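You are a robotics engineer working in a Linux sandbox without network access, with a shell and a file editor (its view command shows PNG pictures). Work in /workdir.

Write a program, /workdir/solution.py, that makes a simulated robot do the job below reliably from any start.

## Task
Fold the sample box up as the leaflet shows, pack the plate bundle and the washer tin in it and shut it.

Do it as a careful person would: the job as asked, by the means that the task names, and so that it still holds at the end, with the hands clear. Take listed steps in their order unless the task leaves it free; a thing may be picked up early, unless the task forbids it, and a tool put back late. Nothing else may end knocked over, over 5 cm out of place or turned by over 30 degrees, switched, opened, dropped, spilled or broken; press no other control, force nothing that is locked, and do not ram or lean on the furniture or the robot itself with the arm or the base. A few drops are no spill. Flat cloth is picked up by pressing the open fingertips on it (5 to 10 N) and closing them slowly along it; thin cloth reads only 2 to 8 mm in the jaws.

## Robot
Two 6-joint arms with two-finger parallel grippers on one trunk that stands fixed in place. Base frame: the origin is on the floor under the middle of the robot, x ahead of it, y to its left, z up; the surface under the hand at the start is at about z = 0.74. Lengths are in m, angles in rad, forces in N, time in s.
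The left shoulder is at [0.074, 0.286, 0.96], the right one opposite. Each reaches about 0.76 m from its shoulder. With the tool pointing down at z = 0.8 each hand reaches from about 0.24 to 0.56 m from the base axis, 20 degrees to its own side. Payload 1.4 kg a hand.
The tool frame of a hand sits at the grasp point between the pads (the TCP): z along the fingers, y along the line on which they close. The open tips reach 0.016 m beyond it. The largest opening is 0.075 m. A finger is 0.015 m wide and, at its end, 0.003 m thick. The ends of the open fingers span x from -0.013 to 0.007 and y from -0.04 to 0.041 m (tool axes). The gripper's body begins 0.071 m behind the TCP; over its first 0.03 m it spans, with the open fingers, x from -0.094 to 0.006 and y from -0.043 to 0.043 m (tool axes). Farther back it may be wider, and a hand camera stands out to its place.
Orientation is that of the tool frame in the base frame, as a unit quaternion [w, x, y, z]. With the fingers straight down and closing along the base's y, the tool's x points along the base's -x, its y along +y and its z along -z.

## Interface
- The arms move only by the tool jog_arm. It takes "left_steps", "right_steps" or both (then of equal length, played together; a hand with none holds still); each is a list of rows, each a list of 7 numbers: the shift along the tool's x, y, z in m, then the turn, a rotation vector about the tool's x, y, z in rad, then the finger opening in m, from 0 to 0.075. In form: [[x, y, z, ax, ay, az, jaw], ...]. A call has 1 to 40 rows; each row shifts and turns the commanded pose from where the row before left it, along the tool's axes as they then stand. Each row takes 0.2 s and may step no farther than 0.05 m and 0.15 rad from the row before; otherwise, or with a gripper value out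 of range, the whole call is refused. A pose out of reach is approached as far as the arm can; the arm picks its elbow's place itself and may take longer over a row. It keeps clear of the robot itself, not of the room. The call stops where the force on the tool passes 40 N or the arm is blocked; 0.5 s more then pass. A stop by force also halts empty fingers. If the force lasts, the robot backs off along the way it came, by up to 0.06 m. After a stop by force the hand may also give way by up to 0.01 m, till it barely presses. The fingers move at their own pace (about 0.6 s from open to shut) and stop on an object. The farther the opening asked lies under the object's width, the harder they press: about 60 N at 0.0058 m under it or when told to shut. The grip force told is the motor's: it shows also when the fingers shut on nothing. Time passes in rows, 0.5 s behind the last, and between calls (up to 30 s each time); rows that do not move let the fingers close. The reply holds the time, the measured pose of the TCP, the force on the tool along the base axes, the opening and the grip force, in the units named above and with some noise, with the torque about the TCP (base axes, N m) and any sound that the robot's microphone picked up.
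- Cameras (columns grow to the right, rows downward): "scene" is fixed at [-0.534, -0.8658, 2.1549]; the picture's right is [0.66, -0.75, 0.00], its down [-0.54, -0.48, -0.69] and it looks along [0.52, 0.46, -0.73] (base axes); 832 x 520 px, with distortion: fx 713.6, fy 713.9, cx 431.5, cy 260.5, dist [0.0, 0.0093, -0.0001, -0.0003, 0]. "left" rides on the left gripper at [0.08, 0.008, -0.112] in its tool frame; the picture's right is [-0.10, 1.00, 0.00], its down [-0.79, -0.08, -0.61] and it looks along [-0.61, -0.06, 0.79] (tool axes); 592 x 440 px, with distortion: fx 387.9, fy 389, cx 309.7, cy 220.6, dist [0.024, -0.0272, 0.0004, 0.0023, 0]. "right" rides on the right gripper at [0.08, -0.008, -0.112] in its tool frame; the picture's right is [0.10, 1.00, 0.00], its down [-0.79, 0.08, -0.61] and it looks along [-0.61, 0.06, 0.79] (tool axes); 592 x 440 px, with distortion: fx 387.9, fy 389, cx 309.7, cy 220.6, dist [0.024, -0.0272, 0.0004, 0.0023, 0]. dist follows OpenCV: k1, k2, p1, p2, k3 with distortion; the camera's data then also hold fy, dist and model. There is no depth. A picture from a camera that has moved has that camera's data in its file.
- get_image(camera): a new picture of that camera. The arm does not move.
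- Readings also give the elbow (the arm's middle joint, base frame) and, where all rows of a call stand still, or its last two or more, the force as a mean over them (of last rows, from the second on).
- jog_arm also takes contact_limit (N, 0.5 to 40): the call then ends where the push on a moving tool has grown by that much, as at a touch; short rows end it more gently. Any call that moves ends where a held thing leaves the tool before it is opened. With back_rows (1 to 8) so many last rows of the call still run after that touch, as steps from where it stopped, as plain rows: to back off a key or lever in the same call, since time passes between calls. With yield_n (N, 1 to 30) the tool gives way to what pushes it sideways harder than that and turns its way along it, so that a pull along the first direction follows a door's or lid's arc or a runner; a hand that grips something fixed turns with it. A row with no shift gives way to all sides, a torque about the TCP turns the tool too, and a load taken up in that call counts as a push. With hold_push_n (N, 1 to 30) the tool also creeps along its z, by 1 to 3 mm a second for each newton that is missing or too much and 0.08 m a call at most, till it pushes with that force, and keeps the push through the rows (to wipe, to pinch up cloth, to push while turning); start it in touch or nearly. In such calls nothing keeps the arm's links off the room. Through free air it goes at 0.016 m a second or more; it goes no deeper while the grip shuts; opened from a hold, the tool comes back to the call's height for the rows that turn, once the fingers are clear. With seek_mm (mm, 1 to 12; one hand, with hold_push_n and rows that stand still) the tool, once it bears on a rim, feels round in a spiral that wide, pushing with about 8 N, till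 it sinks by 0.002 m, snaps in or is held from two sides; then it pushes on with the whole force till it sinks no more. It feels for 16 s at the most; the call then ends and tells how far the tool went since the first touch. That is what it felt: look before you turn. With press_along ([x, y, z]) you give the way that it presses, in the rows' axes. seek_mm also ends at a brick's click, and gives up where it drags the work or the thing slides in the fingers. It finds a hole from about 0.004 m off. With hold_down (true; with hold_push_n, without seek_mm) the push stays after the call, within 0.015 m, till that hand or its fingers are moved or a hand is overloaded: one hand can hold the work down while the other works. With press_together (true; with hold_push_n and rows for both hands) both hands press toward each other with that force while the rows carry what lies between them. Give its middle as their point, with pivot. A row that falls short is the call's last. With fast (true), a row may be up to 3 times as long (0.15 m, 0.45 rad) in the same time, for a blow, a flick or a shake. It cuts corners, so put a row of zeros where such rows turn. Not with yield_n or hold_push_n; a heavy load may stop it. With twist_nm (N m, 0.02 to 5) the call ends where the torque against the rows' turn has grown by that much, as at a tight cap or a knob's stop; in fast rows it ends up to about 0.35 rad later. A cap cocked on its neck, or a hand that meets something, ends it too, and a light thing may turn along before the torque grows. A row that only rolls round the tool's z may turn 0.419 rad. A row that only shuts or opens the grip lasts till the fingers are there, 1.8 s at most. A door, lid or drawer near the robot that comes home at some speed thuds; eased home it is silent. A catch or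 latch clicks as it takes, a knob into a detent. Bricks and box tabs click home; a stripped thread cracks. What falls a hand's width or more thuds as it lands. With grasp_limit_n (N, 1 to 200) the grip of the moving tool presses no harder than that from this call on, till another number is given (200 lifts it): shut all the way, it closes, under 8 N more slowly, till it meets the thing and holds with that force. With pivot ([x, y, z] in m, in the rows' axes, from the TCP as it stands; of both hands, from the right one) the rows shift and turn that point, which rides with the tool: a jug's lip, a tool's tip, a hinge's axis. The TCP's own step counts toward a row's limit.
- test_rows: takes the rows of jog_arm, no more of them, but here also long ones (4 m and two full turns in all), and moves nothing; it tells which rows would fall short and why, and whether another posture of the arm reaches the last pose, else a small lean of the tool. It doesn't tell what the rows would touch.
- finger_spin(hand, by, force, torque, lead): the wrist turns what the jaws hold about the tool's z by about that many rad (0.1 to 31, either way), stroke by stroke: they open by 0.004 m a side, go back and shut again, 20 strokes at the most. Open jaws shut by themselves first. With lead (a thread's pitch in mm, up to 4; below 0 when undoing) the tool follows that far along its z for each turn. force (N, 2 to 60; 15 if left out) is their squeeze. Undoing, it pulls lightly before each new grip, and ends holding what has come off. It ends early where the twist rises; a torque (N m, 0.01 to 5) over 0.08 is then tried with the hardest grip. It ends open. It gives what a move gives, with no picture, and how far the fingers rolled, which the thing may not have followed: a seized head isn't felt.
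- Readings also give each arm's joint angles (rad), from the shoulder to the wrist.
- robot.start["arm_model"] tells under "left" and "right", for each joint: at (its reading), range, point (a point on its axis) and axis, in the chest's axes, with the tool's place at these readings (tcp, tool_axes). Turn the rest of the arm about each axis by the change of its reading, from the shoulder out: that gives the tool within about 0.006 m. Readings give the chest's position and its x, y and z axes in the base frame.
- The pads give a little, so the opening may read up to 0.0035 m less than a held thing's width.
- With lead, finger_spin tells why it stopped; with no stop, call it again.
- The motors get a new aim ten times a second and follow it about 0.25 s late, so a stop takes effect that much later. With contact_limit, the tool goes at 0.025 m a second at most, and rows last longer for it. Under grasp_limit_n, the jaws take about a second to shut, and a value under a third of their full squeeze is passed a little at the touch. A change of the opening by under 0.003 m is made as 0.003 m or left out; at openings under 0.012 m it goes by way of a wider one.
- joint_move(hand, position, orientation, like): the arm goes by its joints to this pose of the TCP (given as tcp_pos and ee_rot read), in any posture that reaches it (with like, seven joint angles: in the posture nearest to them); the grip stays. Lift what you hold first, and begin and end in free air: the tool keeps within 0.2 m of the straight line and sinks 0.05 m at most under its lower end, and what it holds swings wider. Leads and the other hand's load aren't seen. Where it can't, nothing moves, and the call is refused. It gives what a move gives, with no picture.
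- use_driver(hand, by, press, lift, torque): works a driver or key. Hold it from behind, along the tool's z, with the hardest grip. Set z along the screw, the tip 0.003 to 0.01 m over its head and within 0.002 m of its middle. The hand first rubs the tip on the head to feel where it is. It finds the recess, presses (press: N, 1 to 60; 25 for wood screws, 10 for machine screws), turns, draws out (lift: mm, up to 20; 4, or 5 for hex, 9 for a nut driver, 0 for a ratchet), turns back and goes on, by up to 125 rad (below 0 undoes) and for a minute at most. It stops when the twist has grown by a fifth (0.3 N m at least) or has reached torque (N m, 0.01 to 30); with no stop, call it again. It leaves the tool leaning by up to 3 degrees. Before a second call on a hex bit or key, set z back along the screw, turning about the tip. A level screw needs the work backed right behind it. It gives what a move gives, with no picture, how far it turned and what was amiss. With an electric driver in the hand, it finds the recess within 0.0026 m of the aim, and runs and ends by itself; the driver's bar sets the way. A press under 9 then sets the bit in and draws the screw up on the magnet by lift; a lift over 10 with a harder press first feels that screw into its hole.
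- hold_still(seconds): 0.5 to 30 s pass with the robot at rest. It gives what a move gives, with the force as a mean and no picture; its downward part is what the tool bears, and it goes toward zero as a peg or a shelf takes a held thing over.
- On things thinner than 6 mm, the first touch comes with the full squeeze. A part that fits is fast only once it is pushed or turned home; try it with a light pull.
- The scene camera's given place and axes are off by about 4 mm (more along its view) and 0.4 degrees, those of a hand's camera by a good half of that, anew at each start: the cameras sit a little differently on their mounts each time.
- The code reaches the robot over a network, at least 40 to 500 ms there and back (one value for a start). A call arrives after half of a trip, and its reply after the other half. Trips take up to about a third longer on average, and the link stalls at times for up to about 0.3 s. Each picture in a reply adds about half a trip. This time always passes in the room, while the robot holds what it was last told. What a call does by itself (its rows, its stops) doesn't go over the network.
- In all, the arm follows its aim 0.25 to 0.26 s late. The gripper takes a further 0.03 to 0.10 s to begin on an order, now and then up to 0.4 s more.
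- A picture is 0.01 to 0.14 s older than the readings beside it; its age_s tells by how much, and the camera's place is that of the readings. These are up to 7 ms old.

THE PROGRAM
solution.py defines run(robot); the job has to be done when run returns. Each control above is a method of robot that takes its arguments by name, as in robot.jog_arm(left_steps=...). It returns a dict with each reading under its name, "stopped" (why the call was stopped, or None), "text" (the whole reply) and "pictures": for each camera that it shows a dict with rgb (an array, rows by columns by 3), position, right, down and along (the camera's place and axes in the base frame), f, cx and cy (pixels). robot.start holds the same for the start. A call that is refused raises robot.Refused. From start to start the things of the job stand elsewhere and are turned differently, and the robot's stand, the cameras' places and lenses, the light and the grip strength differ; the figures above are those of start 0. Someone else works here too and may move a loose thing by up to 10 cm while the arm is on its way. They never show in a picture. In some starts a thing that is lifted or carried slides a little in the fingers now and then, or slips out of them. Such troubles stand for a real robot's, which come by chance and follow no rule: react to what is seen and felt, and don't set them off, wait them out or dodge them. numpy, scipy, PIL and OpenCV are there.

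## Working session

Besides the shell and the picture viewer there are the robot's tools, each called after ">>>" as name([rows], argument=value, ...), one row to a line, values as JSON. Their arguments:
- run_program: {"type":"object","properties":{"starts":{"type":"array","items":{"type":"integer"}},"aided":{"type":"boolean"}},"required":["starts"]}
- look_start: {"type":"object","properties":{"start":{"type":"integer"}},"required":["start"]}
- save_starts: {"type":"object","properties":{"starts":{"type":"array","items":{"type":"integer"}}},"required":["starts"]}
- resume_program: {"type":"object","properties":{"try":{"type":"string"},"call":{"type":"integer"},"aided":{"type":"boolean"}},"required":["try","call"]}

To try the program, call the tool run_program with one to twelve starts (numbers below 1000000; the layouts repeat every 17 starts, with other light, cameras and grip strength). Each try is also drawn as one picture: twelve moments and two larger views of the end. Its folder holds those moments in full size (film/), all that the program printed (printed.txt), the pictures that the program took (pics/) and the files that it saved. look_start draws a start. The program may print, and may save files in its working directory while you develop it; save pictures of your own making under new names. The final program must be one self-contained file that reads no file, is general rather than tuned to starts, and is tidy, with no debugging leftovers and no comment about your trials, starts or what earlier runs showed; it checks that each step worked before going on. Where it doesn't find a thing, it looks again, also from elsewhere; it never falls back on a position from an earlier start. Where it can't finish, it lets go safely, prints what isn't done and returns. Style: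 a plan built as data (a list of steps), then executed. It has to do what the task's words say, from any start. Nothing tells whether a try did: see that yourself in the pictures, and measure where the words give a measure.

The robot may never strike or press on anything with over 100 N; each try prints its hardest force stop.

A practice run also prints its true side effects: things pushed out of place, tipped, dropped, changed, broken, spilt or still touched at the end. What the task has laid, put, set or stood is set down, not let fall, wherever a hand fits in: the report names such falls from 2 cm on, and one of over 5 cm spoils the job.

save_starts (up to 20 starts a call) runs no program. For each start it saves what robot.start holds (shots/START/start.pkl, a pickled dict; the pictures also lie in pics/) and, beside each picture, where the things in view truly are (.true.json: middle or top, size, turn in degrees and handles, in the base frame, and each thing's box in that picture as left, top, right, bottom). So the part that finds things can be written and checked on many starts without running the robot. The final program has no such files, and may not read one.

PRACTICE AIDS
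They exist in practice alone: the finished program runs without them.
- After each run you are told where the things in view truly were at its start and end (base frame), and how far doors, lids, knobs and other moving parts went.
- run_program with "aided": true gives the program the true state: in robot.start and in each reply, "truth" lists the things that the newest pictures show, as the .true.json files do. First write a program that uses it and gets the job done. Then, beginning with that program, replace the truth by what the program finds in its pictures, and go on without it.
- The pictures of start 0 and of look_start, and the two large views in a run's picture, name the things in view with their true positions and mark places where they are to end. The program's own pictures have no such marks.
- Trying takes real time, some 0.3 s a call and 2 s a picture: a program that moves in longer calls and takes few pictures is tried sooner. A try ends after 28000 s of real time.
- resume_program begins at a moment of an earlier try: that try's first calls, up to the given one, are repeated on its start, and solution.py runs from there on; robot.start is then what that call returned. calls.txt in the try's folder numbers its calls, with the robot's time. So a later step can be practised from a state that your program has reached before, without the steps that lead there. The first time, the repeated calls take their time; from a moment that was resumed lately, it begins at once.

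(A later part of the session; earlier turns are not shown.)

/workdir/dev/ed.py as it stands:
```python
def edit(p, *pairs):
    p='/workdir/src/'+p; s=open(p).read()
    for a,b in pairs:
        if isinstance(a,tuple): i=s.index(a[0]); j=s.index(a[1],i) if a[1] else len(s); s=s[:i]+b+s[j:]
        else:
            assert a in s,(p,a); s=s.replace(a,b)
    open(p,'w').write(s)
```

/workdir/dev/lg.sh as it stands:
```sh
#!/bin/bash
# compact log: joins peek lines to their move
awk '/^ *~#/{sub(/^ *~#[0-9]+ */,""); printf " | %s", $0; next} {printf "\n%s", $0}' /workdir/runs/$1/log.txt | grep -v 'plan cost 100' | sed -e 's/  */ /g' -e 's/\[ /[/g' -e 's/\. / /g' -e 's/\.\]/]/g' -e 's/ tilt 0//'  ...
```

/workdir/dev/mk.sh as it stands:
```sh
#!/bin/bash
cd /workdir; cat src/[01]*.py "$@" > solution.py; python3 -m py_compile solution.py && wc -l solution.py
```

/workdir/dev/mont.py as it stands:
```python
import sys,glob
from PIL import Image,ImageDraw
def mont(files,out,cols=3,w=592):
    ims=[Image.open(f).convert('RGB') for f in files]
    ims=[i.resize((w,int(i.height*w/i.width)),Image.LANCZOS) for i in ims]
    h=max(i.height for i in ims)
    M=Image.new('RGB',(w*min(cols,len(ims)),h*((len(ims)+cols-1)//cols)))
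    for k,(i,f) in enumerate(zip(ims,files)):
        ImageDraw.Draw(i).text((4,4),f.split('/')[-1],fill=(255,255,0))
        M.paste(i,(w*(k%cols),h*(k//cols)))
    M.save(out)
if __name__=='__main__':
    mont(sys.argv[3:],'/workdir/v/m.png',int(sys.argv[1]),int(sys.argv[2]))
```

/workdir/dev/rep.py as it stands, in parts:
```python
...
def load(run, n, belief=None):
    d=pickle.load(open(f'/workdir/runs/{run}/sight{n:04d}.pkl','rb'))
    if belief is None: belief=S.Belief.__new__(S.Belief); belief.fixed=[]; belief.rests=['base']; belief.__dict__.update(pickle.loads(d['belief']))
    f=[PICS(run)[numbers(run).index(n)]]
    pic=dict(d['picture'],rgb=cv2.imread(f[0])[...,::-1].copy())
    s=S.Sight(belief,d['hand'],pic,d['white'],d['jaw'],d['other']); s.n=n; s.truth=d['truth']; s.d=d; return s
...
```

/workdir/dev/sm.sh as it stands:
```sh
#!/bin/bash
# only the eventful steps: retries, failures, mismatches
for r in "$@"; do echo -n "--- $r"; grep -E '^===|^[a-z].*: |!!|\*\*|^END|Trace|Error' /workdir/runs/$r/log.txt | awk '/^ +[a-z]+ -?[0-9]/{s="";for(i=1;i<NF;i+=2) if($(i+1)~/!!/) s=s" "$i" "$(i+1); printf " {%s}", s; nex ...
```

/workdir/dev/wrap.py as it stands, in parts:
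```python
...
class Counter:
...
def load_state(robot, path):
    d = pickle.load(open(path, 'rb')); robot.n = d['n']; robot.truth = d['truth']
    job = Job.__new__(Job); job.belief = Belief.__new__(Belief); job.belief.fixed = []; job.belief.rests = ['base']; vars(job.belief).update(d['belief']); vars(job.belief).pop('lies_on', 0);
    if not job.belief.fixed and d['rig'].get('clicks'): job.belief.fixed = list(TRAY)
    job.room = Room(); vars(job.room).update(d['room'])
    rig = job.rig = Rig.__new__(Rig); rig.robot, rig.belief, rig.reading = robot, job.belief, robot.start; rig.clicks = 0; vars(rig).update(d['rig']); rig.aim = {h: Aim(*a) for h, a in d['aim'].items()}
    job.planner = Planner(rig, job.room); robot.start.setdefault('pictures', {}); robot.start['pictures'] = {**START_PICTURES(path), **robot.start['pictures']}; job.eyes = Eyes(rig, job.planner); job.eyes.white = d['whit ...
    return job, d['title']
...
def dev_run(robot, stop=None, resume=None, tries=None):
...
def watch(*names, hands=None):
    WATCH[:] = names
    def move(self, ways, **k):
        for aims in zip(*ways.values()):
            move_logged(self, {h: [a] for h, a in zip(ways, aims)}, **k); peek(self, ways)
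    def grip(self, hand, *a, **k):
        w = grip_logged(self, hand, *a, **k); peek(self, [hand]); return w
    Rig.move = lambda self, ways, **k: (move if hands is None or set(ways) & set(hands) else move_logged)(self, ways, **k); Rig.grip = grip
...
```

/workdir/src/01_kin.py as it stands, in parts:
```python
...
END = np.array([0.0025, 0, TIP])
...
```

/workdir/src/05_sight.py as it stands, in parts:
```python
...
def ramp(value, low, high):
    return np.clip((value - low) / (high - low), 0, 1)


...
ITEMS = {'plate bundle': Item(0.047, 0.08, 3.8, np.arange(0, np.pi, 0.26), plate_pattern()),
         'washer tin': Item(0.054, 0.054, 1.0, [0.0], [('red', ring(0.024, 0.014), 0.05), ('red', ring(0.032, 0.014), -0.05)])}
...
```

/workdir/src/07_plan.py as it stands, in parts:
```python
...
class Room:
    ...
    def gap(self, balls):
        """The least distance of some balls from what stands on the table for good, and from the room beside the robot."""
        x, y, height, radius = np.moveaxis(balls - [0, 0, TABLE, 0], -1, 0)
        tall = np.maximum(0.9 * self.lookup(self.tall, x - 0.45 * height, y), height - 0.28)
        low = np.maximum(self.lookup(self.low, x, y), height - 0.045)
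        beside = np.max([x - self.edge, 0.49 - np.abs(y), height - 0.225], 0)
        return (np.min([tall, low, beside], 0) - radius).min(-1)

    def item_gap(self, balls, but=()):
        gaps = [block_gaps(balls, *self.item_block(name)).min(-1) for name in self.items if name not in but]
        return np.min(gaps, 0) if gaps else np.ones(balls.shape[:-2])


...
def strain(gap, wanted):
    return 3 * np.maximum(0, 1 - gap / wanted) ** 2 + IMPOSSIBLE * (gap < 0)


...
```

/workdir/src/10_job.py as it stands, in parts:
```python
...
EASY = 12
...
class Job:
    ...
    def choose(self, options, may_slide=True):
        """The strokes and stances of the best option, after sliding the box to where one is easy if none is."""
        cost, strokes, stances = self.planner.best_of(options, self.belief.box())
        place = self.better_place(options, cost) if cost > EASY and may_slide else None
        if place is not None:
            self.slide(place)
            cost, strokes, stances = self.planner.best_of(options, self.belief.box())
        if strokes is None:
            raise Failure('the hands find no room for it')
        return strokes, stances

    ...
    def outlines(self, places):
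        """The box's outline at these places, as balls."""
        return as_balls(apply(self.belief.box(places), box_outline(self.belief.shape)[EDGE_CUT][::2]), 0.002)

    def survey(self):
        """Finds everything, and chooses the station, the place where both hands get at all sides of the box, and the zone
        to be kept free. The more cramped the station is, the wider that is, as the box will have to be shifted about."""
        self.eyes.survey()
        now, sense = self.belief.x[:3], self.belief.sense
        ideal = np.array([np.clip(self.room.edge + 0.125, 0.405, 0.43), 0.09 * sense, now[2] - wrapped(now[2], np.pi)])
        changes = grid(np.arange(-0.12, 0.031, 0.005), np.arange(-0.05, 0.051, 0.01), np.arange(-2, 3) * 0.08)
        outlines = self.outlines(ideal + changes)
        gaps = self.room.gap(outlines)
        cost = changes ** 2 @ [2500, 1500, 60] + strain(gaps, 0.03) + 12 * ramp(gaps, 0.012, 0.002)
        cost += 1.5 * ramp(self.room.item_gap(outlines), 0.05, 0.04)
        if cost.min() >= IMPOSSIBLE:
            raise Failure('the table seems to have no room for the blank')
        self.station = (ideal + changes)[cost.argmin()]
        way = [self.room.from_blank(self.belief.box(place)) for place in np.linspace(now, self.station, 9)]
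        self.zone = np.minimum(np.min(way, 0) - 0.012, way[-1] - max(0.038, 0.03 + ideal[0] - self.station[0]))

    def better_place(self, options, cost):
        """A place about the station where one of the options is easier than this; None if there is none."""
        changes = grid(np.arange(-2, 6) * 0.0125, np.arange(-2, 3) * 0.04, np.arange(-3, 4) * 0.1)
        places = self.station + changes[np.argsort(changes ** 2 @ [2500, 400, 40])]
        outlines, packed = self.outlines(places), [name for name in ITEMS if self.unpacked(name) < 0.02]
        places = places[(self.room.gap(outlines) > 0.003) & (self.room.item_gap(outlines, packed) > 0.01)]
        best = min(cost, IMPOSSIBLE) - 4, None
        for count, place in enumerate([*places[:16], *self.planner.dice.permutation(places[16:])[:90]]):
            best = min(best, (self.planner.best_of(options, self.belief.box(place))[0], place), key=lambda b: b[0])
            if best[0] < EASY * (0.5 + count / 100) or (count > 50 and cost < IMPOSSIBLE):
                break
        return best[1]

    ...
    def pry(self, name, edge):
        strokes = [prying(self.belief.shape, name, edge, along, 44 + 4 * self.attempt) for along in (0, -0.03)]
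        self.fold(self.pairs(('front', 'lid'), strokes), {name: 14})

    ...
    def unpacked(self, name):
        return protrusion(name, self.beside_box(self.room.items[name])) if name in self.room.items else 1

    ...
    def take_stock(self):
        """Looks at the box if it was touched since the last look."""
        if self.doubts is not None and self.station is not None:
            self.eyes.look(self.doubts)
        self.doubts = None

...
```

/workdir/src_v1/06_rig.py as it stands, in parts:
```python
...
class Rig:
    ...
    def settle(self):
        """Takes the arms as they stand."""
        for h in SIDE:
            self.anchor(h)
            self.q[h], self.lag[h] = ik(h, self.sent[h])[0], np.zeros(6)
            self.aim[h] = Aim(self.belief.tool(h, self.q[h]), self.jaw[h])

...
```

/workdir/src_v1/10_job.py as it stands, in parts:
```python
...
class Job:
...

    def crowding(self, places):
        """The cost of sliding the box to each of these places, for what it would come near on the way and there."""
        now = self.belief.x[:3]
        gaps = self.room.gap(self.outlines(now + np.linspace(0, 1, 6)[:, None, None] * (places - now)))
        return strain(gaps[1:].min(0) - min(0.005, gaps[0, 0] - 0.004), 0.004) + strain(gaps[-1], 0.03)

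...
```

```bash
cd /workdir && dev/sm.sh 089_start15 089_start0 089_start2 089_start16; W=170 dev/lg.sh 089_start15 | grep -v "^ fit" | sed -n '/crack the far side attempt 0/,$p' | grep -v "plan cost 100" | tail -22; python3 dev/mont.py 2 640 runs/089_start15/film/09*.png runs/089_start15/film/11*.png runs/089_start15/film/07*.png runs/089_start15/film/08*.png
```

```text
--- 089_start15
#126 318s crack far side attempt 1 | the box is not where it was | the box is not to be made out | the box is not to be made out | the box is not to be made out | the box is not to be made out | END crack the far side 444s
--- 089_start0
#113 296s turn near back ear in attempt 1
#307 909s shut lid | END None 940s
--- 089_start2
#166 439s turn near front ear in | ** #175 left hand out of reach, approached as far as the arm can: row 18 (row 18: the arm  | an arm was stopped: out of reach | ** #180 right hand out of reach, approached as far as the arm can: row 1 (row 1: the arm w
#283 826s fold near wing in attempt 1
#300 902s fold near wing in attempt 2
#317 974s fold near wing in attempt 2
#334 1041s fold near wing in attempt 2 | END fold the near wing in 1125s
--- 089_start16
#160 400s turn near back ear in attempt 1
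#267 698s crack flap | !! #272 stopped in row 21 (left hand): the held thing left the tool; the commanded pose is
#282 736s crack flap attempt 1
#333 932s fold near wing in attempt 1
#404 1145s shut lid | END None 1176s
 #116 r aim [148.5 0 117.9] miss [0.5 -0.6 -1.7] F [0.1 0.2 -0.2] w45.0
 #117 l aim [-107.5 0 74.3] miss [1.6 -0.7 -0.2] F [-1.9 -3.4 -0.6] w30.0
 #126 318s cpu67 base [379 -190.5 17 ] err None tilt None
 fw -7 wt 12 flap 3 ns 2 nw 27 fs -6 fw -4 ffe -6
=== #126 318s crack the far side attempt 1
 plan cost 6.5 option 0 of 4 {'r': ([0.0, 0.2, -0.98], [0.0, 0.98, 0.2]), 'l': ([0.0, -0.64, -0.76], [0.0, 0.76, -0.64])} at [379 -190.5] 1.3s
crack the far side: the box is not where it was
 #131 l aim [-107.3 14.3 101.1] miss [0.7 0.6 -2.3] F [-0.8 -1.3 -0.2] w30.0
 #132 r aim [132.1 -2.4 102.7] miss [-0.4 0.3 0.2] F [0.1 -0.1 -0.8] w45.0
 #141 346s cpu73 base [379 -190.5 17 ] err None tilt None
 fw -7 wt 12 flap 3 ns 2 nw 27 fs -6 fw -4 ffe -6
crack the far side: the box is not to be made out
 #152 366s cpu96 base [379 -190.5 17 ] err None tilt None
 fw -7 wt 12 flap 3 ns 2 nw 27 fs -6 fw -4 ffe -6
crack the far side: the box is not to be made out
 #163 399s cpu124 base [379 -190.5 17 ] err None tilt None
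 fw -7 wt 12 flap 3 ns 2 nw 27 fs -6 fw -4 ffe -6
crack the far side: the box is not to be made out
 #174 425s cpu139 base [379 -190.5 17 ] err None tilt None
 fw -7 wt 12 flap 3 ns 2 nw 27 fs -6 fw -4 ffe -6
crack the far side: the box is not to be made out
END crack the far side 444s
```

View /workdir/v/m.png

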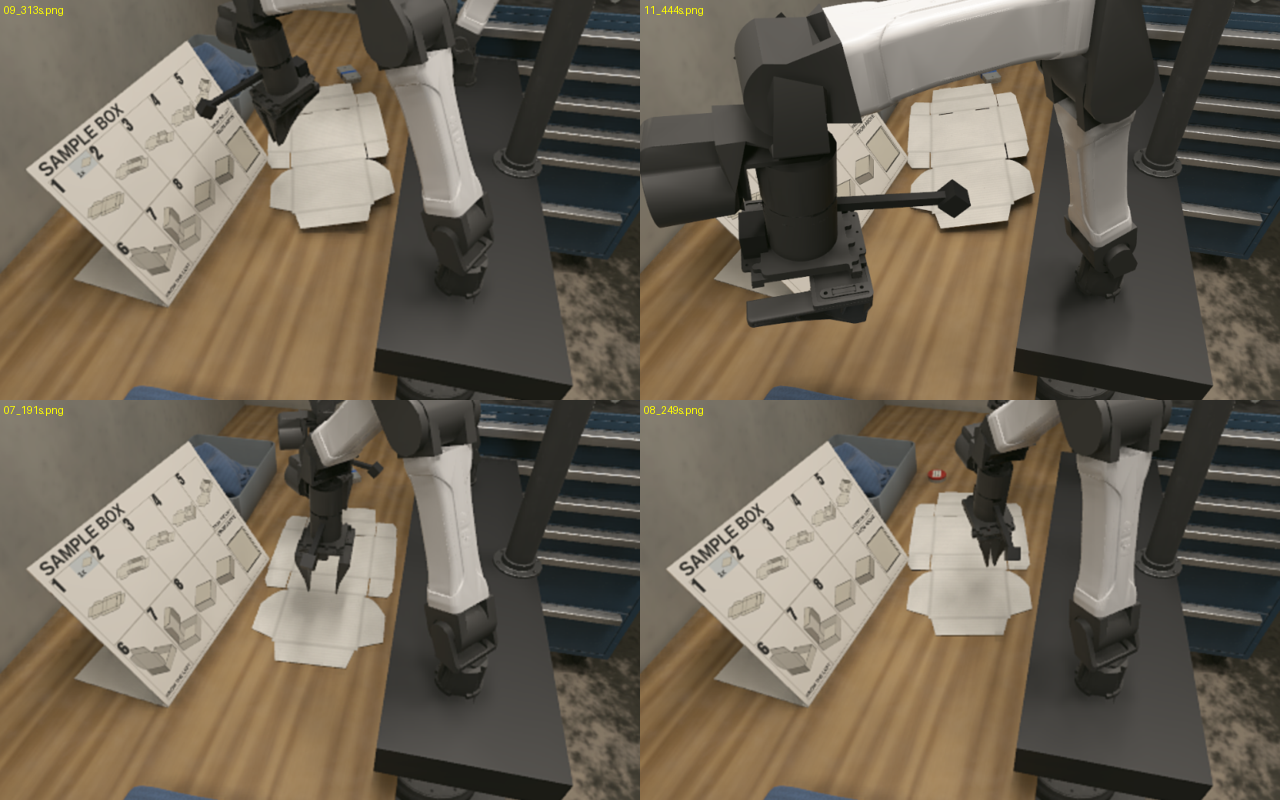

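```bash
cd /workdir && sed -n '120,170p' dev/wrap.py; cat dev/x.py; ls runs/089_start15/state*; W=170 dev/lg.sh 089_start15 | grep -v "^ fit" | sed -n '/crack the far side attempt 0/,/attempt 1/p' | grep -v "plan cost 100" | tail -14
```

```text
    robot = Counter(robot); plan = logged_plan(stop); first = 0
    if tries: plan = [s._replace(tries=tries) for s in plan]
    if resume:
        job, title = load_state(robot, resume); first = [s.title for s in plan].index(title)
    else: job = Job(robot)
    undone = None
    try:
        for step in plan[first:]:
            if step.title == stop: job.take_stock(); save_state(job, stop); break
            if not job.achieve(step, plan): undone = step.title; break
        with suppress(Failure): job.planner.travel(PARK)
    except Enough: pass
    except Exception: print(traceback.format_exc()); undone = 'CRASH'
    print('END', undone, '%.0fs' % robot.t); builtins.print('END', undone)
WATCH = []
def peek(rig, hands, label=''):
    t = {}
    for c in list(hands) + ['scene']:
        t.update(things(rig.robot.get_image(camera=c))); A = truth_angles(t, rig.belief.sense)
        if all(n in A for n in WATCH): break
    print('        ~#%d' % rig.robot.n, label, ' '.join('%s %s' % (ab(n), '%.0f' % A[n] if n in A else '?') for n in WATCH), 'tilt', t.get('sample box', {}).get('tilt'))
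def watch(*names, hands=None):
    WATCH[:] = names
    def move(self, ways, **k):
        for aims in zip(*ways.values()):
            move_logged(self, {h: [a] for h, a in zip(ways, aims)}, **k); peek(self, ways)
    def grip(self, hand, *a, **k):
        w = grip_logged(self, hand, *a, **k); peek(self, [hand]); return w
    Rig.move = lambda self, ways, **k: (move if hands is None or set(ways) & set(hands) else move_logged)(self, ways, **k); Rig.grip = grip
def report(rig, room, label=''):
    b = rig.belief; t = rig.robot.truth; A = truth_angles(t, b.sense); S = b.shape; p = truth_place(b, rig.robot.fresh, {**S, **A}); old = {n: rig.robot.n - rig.robot.when.get(tname(n, b.sense), 0) > 3 for n in CREASES}
    print('  #%d %.0fs cpu%.0f' % (rig.robot.n, rig.robot.t, time.process_time()), label, b.lies_on, b.x[:3] * [1000, 1000, 57.3], 'err', None if p is None else (b.x[:3] - p) * [1000, 1000, 57.3], 'tilt', t.get('sample box', {}).get('tilt'))
    print('     ', ' '.join('%s %.0f%s' % (ab(n), S[n], '(%.0f%s)' % (A[n], '~' if old[n] else '!!' * int(abs(A[n] - S[n]) > 6)) if n in A else '') for n in CREASES if max(abs(S[n]), abs(A.get(n, 0))) > 2 and not (n in b.fixed and abs(A.get(n, 90) - 90) < 4)))
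def report_items(rig, room):
    t = rig.robot.truth
    for n in ITEMS: print('     ', n, room.items[n] * [1000, 1000, 57.3] if n in room.items else None, n in t and (t[n]['centre'], t[n]['yaw'], t[n].get('tilt')))
def save_map(room, name='map.png'):
    cv2.imwrite(name, np.dstack([(room.low == 0) * 150, np.broadcast_to((room.XS < room.edge)[:, None], room.low.shape) * 100, (room.tall == 0) * 255]).astype(np.uint8)[::-1, ::-1])
def run(robot):
    n = 14 if abs(robot.start['time'] - 725) < 3 else 16
    dev_run(robot, resume='/workdir/runs/086_start%d/state0264.pkl' % n, stop='set the tray down', tries=2)
runs/089_start15/state0002.pkl
runs/089_start15/state0024.pkl
runs/089_start15/state0037.pkl
runs/089_start15/state0050.pkl
runs/089_start15/state0085.pkl
runs/089_start15/state0126.pkl
 #103 r aim [-8.3 -63.1 73 ] miss [-0.9 1.4 -0.8] F [-1.8 0.2 -1.2] w49.9
 #103 l aim [10.8 206.6 73 ] miss [1.8 -0.9 -0.1] F [0.2 0.2 -1 ] w49.9
 #106 266s cpu53 base [367.2 -189.2 15.2] err None tilt None
 
 plan cost 4.7 option 0 of 4 {'r': ([0.03, 0.29, -0.96], [0.1, 0.95, 0.3]), 'l': ([0.0, -0.64, -0.76], [0.0, 0.76, -0.64])} at [367.2 -189.2] 1.0s
 #110 l aim [-107.5 0 4.3] miss [3.3 -2.6 2.2] F [1.6 1.2 11.5] w30.0
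 #111 r aim [150.8 0 2.2] miss [0.9 3 0.9] F [0 -3.5 10.6] w44.9
 #112 r aim [141.8 0 3.1] miss [1.1 0.7 -0.2] F [7.6 -1 5.9] w45.6
 #114 r aim [78.8 0 162.4] miss [-0.7 -0.2 -2.8] F [6.3 0.2 2.5] w45.4
 #116 r aim [148.5 0 117.9] miss [0.5 -0.6 -1.7] F [0.1 0.2 -0.2] w45.0
 #117 l aim [-107.5 0 74.3] miss [1.6 -0.7 -0.2] F [-1.9 -3.4 -0.6] w30.0
 #126 318s cpu67 base [379 -190.5 17 ] err None tilt None
 fw -7 wt 12 flap 3 ns 2 nw 27 fs -6 fw -4 ffe -6
=== #126 318s crack the far side attempt 1
```

```bash
cd /workdir && cat > dev/x.py <<'E'
def run(robot):
    robot = Counter(robot); job, title = load_state(robot, '/workdir/runs/089_start15/state0126.pkl'); robot.n = 106
    d = pickle.load(open('/workdir/runs/089_start15/sight0106.pkl', 'rb')); vars(job.belief).update(pickle.loads(d['belief']))
    job.rig.settle(); job.doubts = []; job.take_stock()
    watch('far side', 'near side', 'back wall', 'lid', 'far wing', 'near wing', hands=['right'])
    job.attempt = 0; job.pry('far side', 'near side')
E
ls runs/089_start15/sight010*; dev/mk.sh dev/wrap.py dev/x.py
```

```text
runs/089_start15/sight0101.pkl
runs/089_start15/sight0102.pkl
runs/089_start15/sight0105.pkl
runs/089_start15/sight0106.pkl
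runs/089_start15/sight0108.pkl
runs/089_start15/sight0109.pkl
2382 solution.py
```

>>> resume_program(try="089_start15", call=106, aided=true)

```text
start 15: the program ran to its end; ended at 322 s after 48 calls; force stops 0; side effects: none; picture: runs/090_start15/film.png
truly, at the start (base frame, m): sample box middle [0.326, 0.072, 0.741], turned -3.0 degrees; plate bundle middle [0.261, -0.228, 0.748], turned -57.0 degrees; sample box inside top [0.326, 0.074, 0.743], turned -3.0 degrees; washer tin middle [0.406, -0.211, 0.748], turned -77.0 degrees; sample box back wall middle [0.332, 0.181, 0.741], turned to -0.0 degrees (shut 90.0, open 0.0); sample box left side middle [0.212, 0.079, 0.741], turned to -0.0 degrees (shut 90.0, open 0.0); sample box right side middle [0.44, 0.065, 0.741], turned to -0.0 degrees (shut 90.0, open 0.0); sample box front wall middle [0.32, -0.037, 0.741], turned to -0.0 degrees (shut 90.0, open 0.0); sample box inner wall middle [0.316, -0.098, 0.741], turned to 0.0 degrees (shut 90.0, open 0.0); sample box left back ear middle [0.218, 0.186, 0.741], turned to 0.0 degrees (shut 90.0, open 0.0); sample box wall top middle [0.318, -0.068, 0.741], turned to -0.0 degrees (shut 90.0, open 0.0); sample box right back ear middle [0.446, 0.173, 0.741], turned to 0.0 degrees (shut 90.0, open 0.0); sample box left front ear middle [0.206, -0.029, 0.741], turned to -0.0 degrees (shut 90.0, open 0.0); sample box right front ear middle [0.433, -0.042, 0.741], turned to -0.0 degrees (shut 90.0, open 0.0); sample box lid middle [0.338, 0.285, 0.741], turned to 0.0 degrees (shut 90.0, open 0.0); folding leaflet middle [0.588, 0.147, 0.873], turned -96.0 degrees
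truly, at the end (base frame, m): sample box middle [0.366, -0.188, 0.751], turned 15.0 degrees; plate bundle middle [0.36, -0.474, 0.748], turned -57.0 degrees; sample box inside top [0.366, -0.186, 0.752], turned 15.0 degrees; washer tin middle [0.505, -0.433, 0.748], turned -77.0 degrees; sample box right side middle [0.476, -0.158, 0.743], turned to 9.3 degrees (shut 90.0, open 0.0); sample box left side middle [0.257, -0.217, 0.764], turned to 1.3 degrees (shut 90.0, open 0.0); sample box right back ear middle [0.448, -0.054, 0.743], turned to -0.2 degrees (shut 90.0, open 0.0); sample box right front ear middle [0.504, -0.262, 0.743], turned to 0.1 degrees (shut 90.0, open 0.0); sample box left front ear middle [0.285, -0.321, 0.764], turned to 0.2 degrees (shut 90.0, open 0.0); sample box left back ear middle [0.229, -0.113, 0.764], turned to 0.2 degrees (shut 90.0, open 0.0); sample box back wall middle [0.338, -0.082, 0.751], turned to 1.0 degrees (shut 90.0, open 0.0); sample box front wall middle [0.395, -0.293, 0.751], turned to 1.0 degrees (shut 90.0, open 0.0); sample box wall top middle [0.403, -0.323, 0.752], turned to 0.0 degrees (shut 90.0, open 0.0); sample box inner wall middle [0.411, -0.352, 0.753], turned to 0.0 degrees (shut 90.0, open 0.0); sample box right lid wing middle [0.41, 0.048, 0.744], turned to 2.2 degrees (shut 90.0, open 0.0); sample box lid middle [0.311, 0.018, 0.754], turned to 0.9 degrees (shut 90.0, open 0.0)
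truly, parts that move: sample box back wall turns from 90 (shut) to 0 (open) degrees: -0 at the start, -0 to 13.3 on the way, 1 at the end; sample box left side turns from 90 (shut) to 0 (open) degrees: -0 at the start, -0 to 8.4 on the way, 1.3 at the end; sample box right side turns from 90 (shut) to 0 (open) degrees: -0 at the start, -0 to 40.6 on the way, 9.3 at the end; sample box front wall turns from 90 (shut) to 0 (open) degrees: -0 at the start, -0 to 1.4 on the way, 1 at the end; sample box inner wall turns from 90 (shut) to 0 (open) degrees: 0 at the start, 0 to 0 on the way, 0 at the end; sample box left back ear turns from 90 (shut) to 0 (open) degrees: 0 at the start, 0 to 0.3 on the way, 0.2 at the end; sample box wall top turns from 90 (shut) to 0 (open) degrees: -0 at the start, -0 to -0 on the way, 0 at the end; sample box right back ear turns from 90 (shut) to 0 (open) degrees: 0 at the start, -0.2 to 0.5 on the way, -0.2 at the end
```

```bash
cd /workdir && grep -E "~#|aim" runs/090_start15/log.txt | cut -c1-150; ls runs/090_start15/pics | grep png | tr '\n' ' '
```

```text
      #115 l aim [-107.5   -0.     4.3] miss [ 1.7 -1.7  2.4] F [ 1.2  2.7 14.1] w29.8
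      #116 r aim [150.8  -0.   72.3] miss [-0.4 -0.5 -0.3] F [0.2 0.4 0.6] w45.0
        ~#118  fs -0 ns 0 bw 0 lid -0 fw 0 nw ? tilt 0
      #119 r aim [150.8  -0.   12.3] miss [ 1.7 -0.2 -1. ] F [-0.3 -0.3 -0.2] w45.0
        ~#121  fs -0 ns 0 bw 0 lid ? fw 0 nw 0 tilt 0
      #122 r aim [150.8  -0.    2.3] miss [1.8 0.8 0.4] F [ 0.7 -1.4  4.7] w45.0
        ~#124  fs -0 ns 0 bw 0 lid ? fw 0 nw 0 tilt 0
      #125 r aim [150.8  -0.    2.3] miss [1.7 0.1 0.4] F [ 0.3 -1.1  7.7] w44.9
        ~#127  fs -0 ns 0 bw 0 lid ? fw 0 nw 0 tilt 0
      #128 r aim [141.8  -0.    2.7] miss [ 1.1 -2.7 -0.2] F [ 7.1 -1.3  4.9] w45.6
        ~#130  fs -0 ns -0 bw 0 lid ? fw 0 nw 0 tilt 0
      #132 r aim [141.5  -0.   16.7] miss [ 0.8 -2.6 -0.5] F [ 7.2 -1.7 -0.5] w45.6
        ~#134  fs 3 ns 1 bw 1 lid ? fw 0 nw 0 tilt 3
      #135 r aim [134.   -0.   63.4] miss [-0.4 -2.7 -0.2] F [ 6.4 -1.5  0.1] w45.6
        ~#137  fs 14 ns 5 bw 4 lid 1 fw 1 nw ? tilt 14
      #138 r aim [110.4  -0.  119.8] miss [-1.1 -2.9 -1.3] F [ 6.3 -0.4  0.6] w45.4
        ~#140  fs 28 ns 6 bw 9 lid 4 fw 3 nw ? tilt 29
      #141 r aim [ 78.8  -0.  161.6] miss [-0.3 -3.2 -2.9] F [6.4 0.1 2.4] w45.4
        ~#143  fs 40 ns 8 bw 13 lid 6 fw 5 nw 0 tilt 41
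      #145 r aim [110.4  -0.  119.8] miss [-1.  -4.  -2.4] F [ 4.5 -1.3  2.6] w45.4
        ~#146  fs 29 ns 5 bw 8 lid 5 fw 5 nw 0 tilt 29
      #147 r aim [131.6  -0.   71.8] miss [-1.2 -4.  -1.1] F [ 4.5 -1.7  2. ] w45.4
        ~#148  fs 17 ns 3 bw 4 lid 2 fw 3 nw 0 tilt 17
      #149 r aim [148.5  -0.   67.4] miss [ 2.4 -1.5 -2.3] F [ 0.4 -0.2  0.3] w45.0
        ~#150  fs 9 ns 1 bw 2 lid 1 fw 3 nw 0 tilt 9
      #151 r aim [148.5  -0.  117.4] miss [ 0.9 -0.9 -1.2] F [-0.6  0.4 -0.8] w45.0
        ~#153  fs 9 ns 1 bw 2 lid 1 fw 3 nw ? tilt 9
      #154 l aim [-107.5   -0.    74.3] miss [-1.  -0.4 -1.4] F [ 0.6 -0.3 -1.2] w30.0
133_left.png 137_right.png 138_left.png 140_right.png 141_left.png 145_right.png 146_scene.png 148_right.png 149_scene.png 151_right.png 152_scene.png 154_right.png 155_scene.png 157_right.png 158_scene.png 161_right.png 162_scene.png 164_right.png 165_scene.png 167_right.png 168_scene.png 170_right.png 171_scene.png 174_right.png 176_right.png 178_right.png 180_right.png 181_scene.png 
```

```bash
cd /workdir && python3 - <<'E'
import cv2,json,numpy as np
a=cv2.imread('runs/090_start15/pics/141_left.png'); b=cv2.imread('runs/089_start15/pics/'+sorted(f for f in __import__('os').listdir('runs/089_start15/pics') if f.endswith('left.png'))[-3])
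c=cv2.imread('runs/090_start15/pics/138_left.png'); d=cv2.imread('runs/090_start15/pics/133_left.png')
cv2.imwrite('v/m.png',np.vstack([np.hstack([a,b]),np.hstack([c,d])]))
E
grep -h -A12 '"folding leaflet"' shots/15/pics/*scene.true.json 2>/dev/null | tr -d ' \n' | cut -c1-400; ls shots | head -30 | tr '\n' ' '
```

```text
{"time_s":0.0,"things":[{"name":"samplebox","centre":[0.326,0.072,0.741],"size":[0.173,0.163,0.003],"yaw":-3.0,"tilt":0,"foot_top_z":[0.74,0.743],"box":[344,225,478,314]},{"name":"platebundle","centre":[0.261,-0.228,0.748],"size":[0.08,0.047,0.016],"yaw":-57.0,"tilt":0,"foot_top_z":[0.74,0.756],"box":[462,147,501,180]},{"name":"sampleboxinside","top":[0.326,0.074,0.743],"size":[0.146,0.126],"yaw":
0 1 10 11 12 13 14 15 16 2 3 4 5 6 7 8 9 
```

View /workdir/v/m.png

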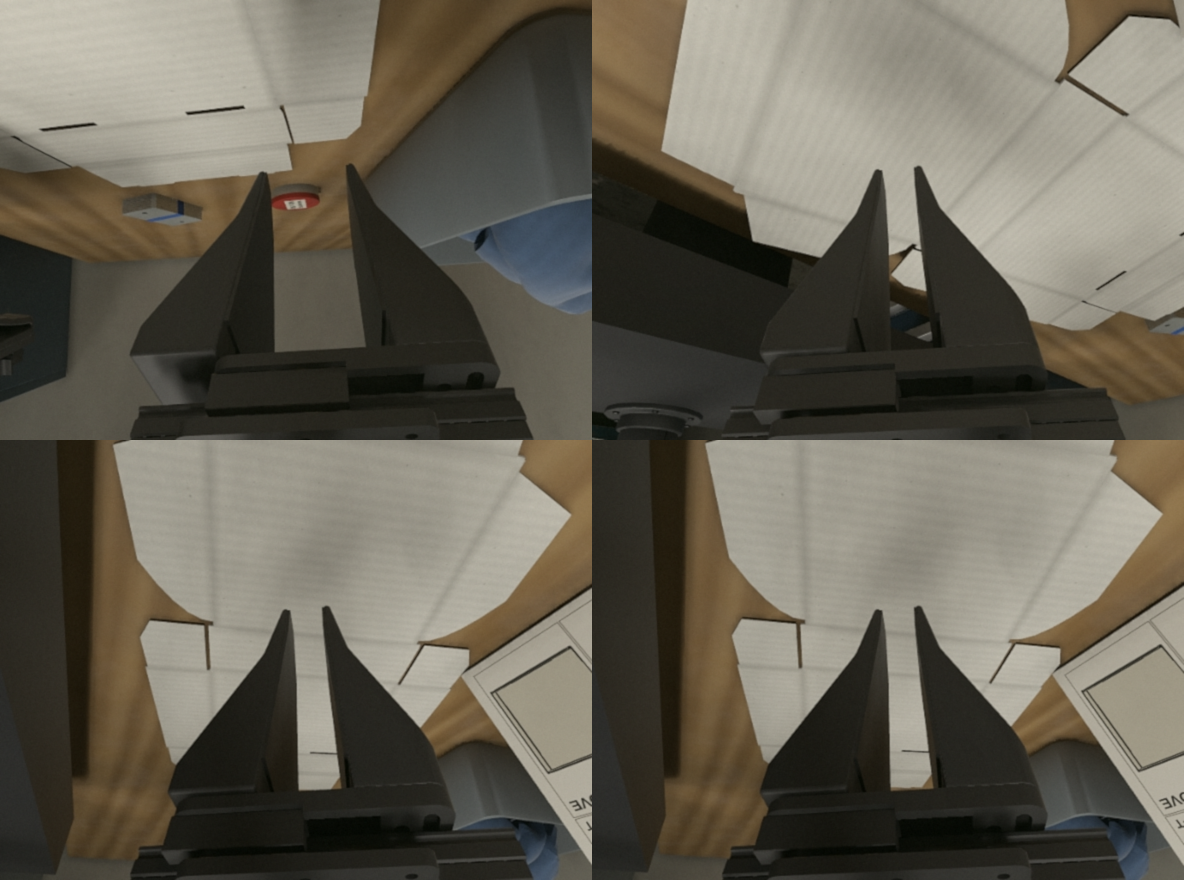

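```bash
cd /workdir/dev && python3 - <<'E'
from ed import edit
edit('10_job.py',
("""        place = self.better_place(options, cost) if cost > EASY and may_slide else None
""","""        cost += self.crowding(self.belief.x[:3])
        place = self.better_place(options, cost) if cost > EASY and may_slide else None
"""),
("""    def survey(self):""","""    def crowding(self, places):
        return 1.5 * EASY * ramp(self.room.gap(self.outlines(places)), 0.011, 0.002)

    def survey(self):"""),
("""        gaps = self.room.gap(outlines)
        cost = changes ** 2 @ [2500, 1500, 60] + strain(gaps, 0.03) + 12 * ramp(gaps, 0.012, 0.002)
""","""        cost = changes ** 2 @ [2500, 1500, 60] + strain(self.room.gap(outlines), 0.03) + self.crowding(ideal + changes)
"""),
("""        outlines, packed = self.outlines(places), [name for name in ITEMS if self.unpacked(name) < 0.02]
        places = places[(self.room.gap(outlines) > 0.003) & (self.room.item_gap(outlines, packed) > 0.01)]
""","""        loose = self.room.item_gap(self.outlines(places), [name for name in ITEMS if self.unpacked(name) < 0.02])
        places = places[(self.crowding(places) == 0) & (loose > 0.01)]
"""),
)
E
cd ..; grep -E "#175|#180" runs/089_start2/log.txt; grep -h "would" runs/089_start2/printed.txt | head; W=170 dev/lg.sh 089_start2 | grep -v "^ fit" | sed -n '/turn the near front ear in attempt 0/,/crack the front/p' | head -20;  W=170 dev/lg.sh 089_start2 | grep -v "^ fit" | sed -n '/fold the far wing in attempt 0/,$p' | head -80
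```

```text
  ** #175 left hand out of reach, approached as far as the arm can: row 18 (row 18: the arm would meet the other arm; short by 0.0
  ** #180 right hand out of reach, approached as far as the arm can: row 1 (row 1: the arm would meet the other arm; short by 0.00
=== #166 439s turn the near front ear in attempt 0
 plan cost 1.2 option 5 of 6 {'l': ([-0.15, 0.29, -0.94], [0.0, 0.96, 0.3]), 'r': ([0.0, -0.0, -1.0], [-0.86, 0.51, -0.0])} at [404.1 93.6] 1.4s
 #170 r aim [-0 110 3] miss [-1 -0.7 0.2] F [-1 -0.7 11.7] w50.0
 #171 l aim [64.5 -43.7 18.4] miss [3.3 -0.8 -1.8] F [-1 -1.1 -0.8] w0.0
 #173 l aim [49.2 -94.4 78.4] miss [1.1 1.5 -1.3] F [0.4 -0.4 -1.9] w0.0
 #174 r aim [-0 110 73] miss [-4.3 0.2 -0.7] F [0.7 1.1 -0.3] w50.0
 ** #175 left hand out of reach, approached as far as the arm can: row 18 (row 18: the arm would meet the other arm; short by 0.0
 #177 471s cpu47 base [404.2 95 180.7] err None tilt None
 ns 70 nw 7 nfe 85 nbe 90 fs 76 ffe 85 fbe 88
turn the near front ear in: an arm was stopped: out of reach
 ** #180 right hand out of reach, approached as far as the arm can: row 1 (row 1: the arm would meet the other arm; short by 0.00
 #185 480s cpu49 base [404.1 94.1 180.6] err None tilt None
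 ns 76 nw 8 nfe 86 nbe 90 fs 76 ffe 86 fbe 88
=== #185 480s crack the front wall attempt 0
=== #246 694s fold the far wing in attempt 0
 plan cost 2.5 option 1 of 3 {'r': ([-0.04, -0.39, -0.92], [-0.09, -0.92, 0.39]), 'l': ([-0.09, -0.05, -1.0], [-0.87, -0.49, 0.1])} at [404 97.8] 3.1s
 #249 l aim [20 145 3.8] miss [1.1 2.6 0.3] F [-0 -0.4 20.4] w35.0
 #252 r aim [-139.5 233 2.9] miss [1.3 1 0.3] F [-0.4 0.5 4 ] w45.0
 #253 r aim [-58.1 233 17.8] miss [10.8 -0.1 -7.3] F [-2.6 -0.9 10 ] w19.8
 #255 r aim [-66.6 233 87.4] miss [0.5 1.3 -0.8] F [-0.2 -0.4 0.2] w19.5
 #257 l aim [20 127.9 96.6] miss [-0.2 1.3 -2.3] F [-0.5 0.3 -1.5] w35.0
 #266 756s cpu76 back wall [404.8 97.6 182.4] err None tilt None
 bw 33 flap 9 nw 8 nbe 90 fw 102 fbe 87
=== #266 756s fold the near wing in attempt 0
 plan cost 2.4 option 1 of 3 {'r': ([-0.06, -0.64, -0.76], [0.08, 0.76, -0.64]), 'l': ([-0.2, 0.0, -0.98], [0.98, -0.01, -0.2])} at [404.8 97.6] 2.9s
 #269 l aim [-20 145 3.4] miss [1.1 -0.2 -0.2] F [-1.7 -0.1 21 ] w35.0
 #272 r aim [139.6 213 1.3] miss [1 -0.4 3.2] F [1.5 2.8 6.1] w44.5
 #273 r aim [58.1 213 18.9] miss [41.7 9.3 -10.8] F [5.1 0.1 8.9] w19.0
 #275 r aim [66.7 213 88.5] miss [0.2 2.1 -0.8] F [0.3 0.3 -0.6] w19.8
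 #277 l aim [-20 131 92.3] miss [0.1 1.1 -0.5] F [-1.6 0.7 -1.2] w35.0
 #283 826s cpu99 back wall [404 98.3 182.5] err None tilt None
 bw 33 flap 9 nw 11 nbe 89 fw 103 fbe 87
=== #283 826s fold the near wing in attempt 1
 plan cost 3.7 option 1 of 3 {'r': ([-0.06, -0.64, -0.76], [0.08, 0.76, -0.64]), 'l': ([-0.2, 0.0, -0.98], [0.98, -0.01, -0.2])} at [404 98.3] 3.2s
 #286 l aim [-20 145 3.4] miss [1.3 2 0.2] F [-1.5 -0.5 20.4] w35.0
 #289 r aim [139.4 213 1.3] miss [2.5 1.1 2.9] F [2.2 5.3 12.2] w45.0
 #290 r aim [57.4 213 17.3] miss [45.2 7.5 -9 ] F [5.5 0.2 10.9] w19.0
 #292 r aim [65.6 213 87.4] miss [-1 2 -0.5] F [-0.4 0.2 -0.6] w19.8
 #294 l aim [-20 130.8 92.5] miss [-1 0.4 0 ] F [-1.2 2.9 -0.5] w35.0
 #300 902s cpu120 back wall [404.4 98.2 182.5] err None tilt None
 bw 33 flap 9 nw 11 nbe 89 fw 103 fbe 87
=== #300 902s fold the near wing in attempt 2
 plan cost 4.0 option 1 of 3 {'r': ([-0.06, -0.64, -0.76], [0.08, 0.76, -0.64]), 'l': ([-0.2, 0.0, -0.98], [0.98, -0.01, -0.2])} at [404.4 98.2] 3.1s
 #303 l aim [-20 145 3.4] miss [0.4 0.8 0.2] F [0.8 -0.3 20.4] w35.0
 #306 r aim [139.3 213 1.3] miss [2.3 -0.4 3.2] F [2.8 5 14.4] w45.0
 #307 r aim [56.9 213 16.3] miss [47.6 6.5 -7.2] F [5.9 0.2 11.2] w19.8
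 #309 r aim [64.7 213 87 ] miss [0.9 0.9 0.6] F [-0.1 -0.8 -1.3] w20.5
 #311 l aim [-20 130.9 92.4] miss [1.1 -0.5 -0.9] F [1.2 -1 -0.8] w35.0
 #317 974s cpu134 back wall [404.3 98.5 182.7] err None tilt None
 bw 32 flap 9 nw 10 nbe 89 fw 103 fbe 87
=== #317 974s fold the near wing in attempt 2
 plan cost 5.0 option 1 of 3 {'r': ([-0.06, -0.64, -0.76], [0.08, 0.76, -0.64]), 'l': ([-0.2, 0.0, -0.98], [0.98, -0.01, -0.2])} at [404.3 98.5] 3.4s
 #320 l aim [-20 145 3.4] miss [1.4 0.3 -1.1] F [-2.4 0.9 20.4] w35.0
 #323 r aim [139.4 213 1.3] miss [2.5 0.9 3 ] F [2.9 6.8 14.4] w45.0
 #324 r aim [56.9 213 16.1] miss [64.9 3.7 -5.5] F [8.4 -0.8 12.8] w18.7
 #326 r aim [64.7 213 86.8] miss [-0.3 0 -1.5] F [-0.5 -0.9 -1.2] w19.8
 #328 l aim [-20 131 92.2] miss [1.4 -0.1 -0.4] F [0.3 -1.2 -1.1] w35.0
 #334 1041s cpu147 back wall [403.9 98.6 182.7] err None tilt None
 bw 32 flap 9 nw 9 nbe 89 fw 103 fbe 87
=== #334 1041s fold the near wing in attempt 2
 plan cost 6.6 option 1 of 3 {'r': ([-0.06, -0.64, -0.76], [0.08, 0.76, -0.64]), 'l': ([-0.2, 0.0, -0.98], [0.98, -0.01, -0.2])} at [403.9 98.6] 3.6s
 #337 l aim [-20 145 3.4] miss [0.5 -1.5 0.6] F [-0.9 0.4 21 ] w35.0
 #340 r aim [139.6 213 1.3] miss [2.6 0.1 3 ] F [2.6 4.1 14.1] w44.5
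 #341 r aim [56.9 213 16.1] miss [5.7 12.1 -10.9] F [1.8 1 11.9] w20.0
 #343 r aim [64.8 213 86.9] miss [0.6 1.3 -0.7] F [-0 -0.3 -1.2] w20.3
 #345 l aim [-20 131 92.3] miss [1.4 -1.7 0.5] F [1.3 -2 -0.1] w35.0
 #351 1111s cpu168 back wall [404.2 99 182.8] err None tilt None
 bw 32 flap 9 nw 10 nbe 89 fw 103 fbe 87
END fold the near wing in 1125s
```

```bash
cd /workdir && cat > dev/x.py <<'E'
def run(robot):
    watch('near wing', 'lid', 'back wall', hands=['right'])
    dev_run(robot, resume='/workdir/runs/089_start2/state0266.pkl', stop='fold the flap in', tries=1)
E
dev/mk.sh dev/wrap.py dev/x.py
```

```text
2382 solution.py
```

>>> resume_program(try="089_start2", call=266, aided=true)

```text
start 2: the program ran to its end; ended at 844 s after 67 calls; force stops 0; side effects: none; picture: runs/091_start2/film.png
truly, at the start (base frame, m): sample box middle [0.455, 0.213, 0.741], turned -158.0 degrees; plate bundle middle [0.398, -0.156, 0.748], turned -54.0 degrees; sample box inside top [0.456, 0.211, 0.743], turned -158.0 degrees; washer tin middle [0.525, -0.202, 0.748], turned -101.0 degrees; sample box right side middle [0.349, 0.171, 0.741], turned to -0.0 degrees (shut 90.0, open 0.0); sample box right front ear middle [0.31, 0.271, 0.741], turned to -0.0 degrees (shut 90.0, open 0.0); sample box front wall middle [0.415, 0.315, 0.741], turned to -0.0 degrees (shut 90.0, open 0.0); sample box wall top middle [0.404, 0.343, 0.741], turned to -0.0 degrees (shut 90.0, open 0.0); sample box right back ear middle [0.389, 0.071, 0.741], turned to 0.0 degrees (shut 90.0, open 0.0); sample box inner wall middle [0.392, 0.372, 0.741], turned to -0.0 degrees (shut 90.0, open 0.0); sample box back wall middle [0.495, 0.111, 0.741], turned to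 -0.0 degrees (shut 90.0, open 0.0); sample box left side middle [0.561, 0.255, 0.741], turned to -0.0 degrees (shut 90.0, open 0.0); sample box left front ear middle [0.522, 0.355, 0.741], turned to -0.0 degrees (shut 90.0, open 0.0); sample box right lid wing middle [0.439, -0.026, 0.741], turned to 0.0 degrees (shut 90.0, open 0.0); sample box left back ear middle [0.601, 0.155, 0.741], turned to 0.0 degrees (shut 90.0, open 0.0); sample box lid middle [0.534, 0.015, 0.741], turned to 0.0 degrees (shut 90.0, open 0.0)
truly, at the end (base frame, m): sample box middle [0.415, 0.089, 0.785], turned -177.0 degrees; plate bundle middle [0.4, -0.348, 0.748], turned -54.0 degrees; sample box inside top [0.415, 0.087, 0.785], turned -177.0 degrees; washer tin middle [0.571, -0.26, 0.748], turned -101.0 degrees; folded work shirt middle [0.49, 0.646, 0.769], turned -89.0 degrees; folded work shirt middle [0.507, 0.651, 0.749], turned -91.0 degrees; sample box front wall middle [0.412, 0.143, 0.852], turned to 89.5 degrees (shut 90.0, open 0.0); sample box right front ear middle [0.355, 0.138, 0.85], turned to 89.6 degrees (shut 90.0, open 0.0); sample box inner wall middle [0.413, 0.137, 0.849], turned to 89.4 degrees (shut 90.0, open 0.0); sample box wall top middle [0.413, 0.126, 0.874], turned to 89.8 degrees (shut 90.0, open 0.0); sample box lid flap middle [0.43, -0.21, 0.745], turned to 8.1 degrees (shut 90.0, open 0.0); sample box left front ear middle [0.47, 0.143, 0.851], turned to 89.6 degrees (shut 90.0, open 0.0)
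truly, parts that move: sample box right side turns from 90 (shut) to 0 (open) degrees: -0 at the start, -0 to 139.4 on the way, 89.7 at the end; sample box right front ear turns from 90 (shut) to 0 (open) degrees: -0 at the start, -9.6 to 152.7 on the way, 89.6 at the end; sample box front wall turns from 90 (shut) to 0 (open) degrees: -0 at the start, -0.1 to 90.5 on the way, 89.5 at the end; sample box wall top turns from 90 (shut) to 0 (open) degrees: -0 at the start, -0 to 96.8 on the way, 89.8 at the end; sample box right back ear turns from 90 (shut) to 0 (open) degrees: 0 at the start, -9.6 to 159.3 on the way, 88.6 at the end; sample box inner wall turns from 90 (shut) to 0 (open) degrees: -0 at the start, -0 to 102 on the way, 89.4 at the end; sample box back wall turns from 90 (shut) to 0 (open) degrees: -0 at the start, -2.4 to 89.2 on the way, 32.5 at the end; sample box left side turns from 90 (shut) to 0 (open) degrees: -0 at the start, -0 to 141 on the way, 89.2 at the end
END fold the near wing in
```

```bash
cd /workdir && cat > dev/w.sh <<'E'
#!/bin/bash
# watch output, one line a key
grep -E "~#|aim|plan cost|^===|END|!!|\*\*|^      [a-z]" /workdir/runs/$1/log.txt | sed -E 's/ +/ /g; s/\[ /[/g; s/ \]/]/g' | awk '/~#/{sub(/ ~#[0-9]+/,""); printf " |%s", $0; next} {printf "\n%s", substr($0,1,170)}'; echo
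E
chmod +x dev/w.sh; dev/w.sh 091_start2
```

```text
=== #266 0s fold the near wing in attempt 0
 plan cost 2.4 option 1 of 3 {'r': ([-0.06, -0.64, -0.76], [0.08, 0.76, -0.64]), 'l': ([-0.2, 0.0, -0.98], [0.98, -0.01, -0.2])} at [404.8 97.6] 2.6s
 #269 l aim [-20. 145. 3.4] miss [0.4 -0.1 0.1] F [-0.1 0.1 21.] w35.0
 #272 r aim [139.6 213. 71.3] miss [1. 0.2 -0.9] F [-0.5 -0.5 1.6] w44.5 | nw 7 lid 0 bw 32 tilt 33
 #274 r aim [139.6 213. 11.3] miss [1.1 -0.3 -2.] F [-0.2 0.2 1.1] w44.5 | nw 7 lid 0 bw 32 tilt 33
 #276 r aim [139.6 213. 1.3] miss [3. -0.4 2.9] F [3.1 4.1 9.1] w44.7 | nw 7 lid 0 bw 32 tilt 33
 #278 r aim [139.6 213. 1.3] miss [2.7 -0. 2.8] F [2.2 2.9 9.1] w44.5 | nw 7 lid 0 bw 32 tilt 33
 #280 r aim [127.6 213. 5.1] miss [2.3 2.3 0.4] F [5.7 0.7 1.1] w45.0 | nw 7 lid 0 bw 32 tilt 33
 #282 r aim [126. 213. 11.2] miss [4. 2.7 -1.8] F [4.9 0.5 -1.8] w45.0 | nw 12 lid 0 bw 32 tilt 33
 #284 r aim [121.2 213. 20.] miss [6.9 3.1 -4.4] F [5.5 0.2 -2.5] w45.0 | nw 20 lid 0 bw 32 tilt 33
 #286 r aim [114. 213. 26.7] miss [11.9 2.9 -6.1] F [4.6 -1.1 -3.9] w45.0 | nw 27 lid 0 bw 32 tilt 33
 #288 r aim [104.8 213. 31.4] miss [18.9 2.8 -6.1] F [6. 0.9 -1.9] w45.0 | nw 33 lid 0 bw 32 tilt 33
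 #290 r aim [94.1 213. 33.5] miss [28.6 3.3 -7.4] F [6.9 1.2 0.2] w45.2 | nw 35 lid 0 bw 32 tilt 33
 #292 r aim [85.3 213. 32.8] miss [39.8 3.1 -9.4] F [9.4 1. 1.6] w38.0 | nw 32 lid 0 bw 32 tilt 33
 #294 r aim [78.8 213. 32.8] miss [47.5 3.1 -10.4] F [9.9 -0.1 2.6] w31.8 | nw 30 lid 0 bw 32 tilt 33
 #296 r aim [72.5 213. 31.2] miss [54.3 3.3 -9.9] F [10.6 -1.2 2.8] w25.7 | nw 28 lid 0 bw 32 tilt 33
 #298 r aim [66.7 213. 28.1] miss [60.5 2.9 -6.7] F [10.9 0.5 5.3] w20.5 | nw 28 lid 0 bw 32 tilt 33
 #300 r aim [61.8 213. 23.8] miss [66.6 3. -3.7] F [10.6 0.1 6.8] w20.5 | nw 23 lid 0 bw 32 tilt 33
 #302 r aim [58.1 213. 18.5] miss [6.4 6.2 -7.1] F [0.6 0.2 0.7] w19.8 | nw 9 lid 0 bw 32 tilt 33
 #304 r aim [58.1 213. 18.5] miss [-7.3 14.5 -13.2] F [-0. -0.5 3.8] w19.5 | nw 9 lid 0 bw 32 tilt 33
 #307 r aim [58.1 213. 18.5] miss [0. 1.3 -5.3] F [0.9 -0. -1.6] w19.8 | nw 9 lid 0 bw 32 tilt 33
 #309 r aim [61.8 213. 23.8] miss [0.9 -0.5 -1.9] F [-1.5 -0.4 -0.1] w19.8 | nw 9 lid 0 bw 32 tilt 33
 #311 r aim [66.7 213. 28.1] miss [0.2 0.8 -2.3] F [0.1 -0.3 -0.9] w19.8 | nw 9 lid 0 bw 32 tilt 33
 ** #313 right hand out of reach, approached as far as the arm can: row 2 (row 2: the arm would meet the other arm; short by 0.01
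 #318 l aim [-17.3 143.5 33.8] miss [-1.5 -0.7 -0.6] F [-0.1 -1.6 -1.1] w35.0
 #319 l aim [-13.4 143.5 63.5] miss [-0.5 -0.7 -1.6] F [-0. -0.2 -1.1] w35.0
 #320 l aim [-9.5 143.5 93.3] miss [-0.7 -0.2 -2.2] F [0.5 -0.1 0.2] w35.0
 #321 r aim [56.6 227.2 72.] miss [1.4 0.5 0.1] F [0.2 -0.6 -1.4] w19.8 | nw 9 lid -0 bw 32 tilt 32
 #323 r aim [58. 240.7 98.7] miss [0.1 -0.2 0.1] F [0.5 -0.1 -0.4] w19.8 | nw 9 lid -0 bw 32 tilt 32
 #325 r aim [59.3 254.2 125.5] miss [-0. 0.8 -0.1] F [0.4 -0.6 -0.9] w19.8 | nw 9 lid -0 bw 32 tilt 32
 #327 r aim [60.7 267.8 152.2] miss [0.5 0.4 -0.2] F [0.5 -0.5 -0.3] w19.8 | nw 9 lid -0 bw 32 tilt 32
 bw 33(32) flap 9(8) nw 9(9) nbe 88(89) fw 103(103) fbe 87(87~)
END fold the near wing in 844s
```

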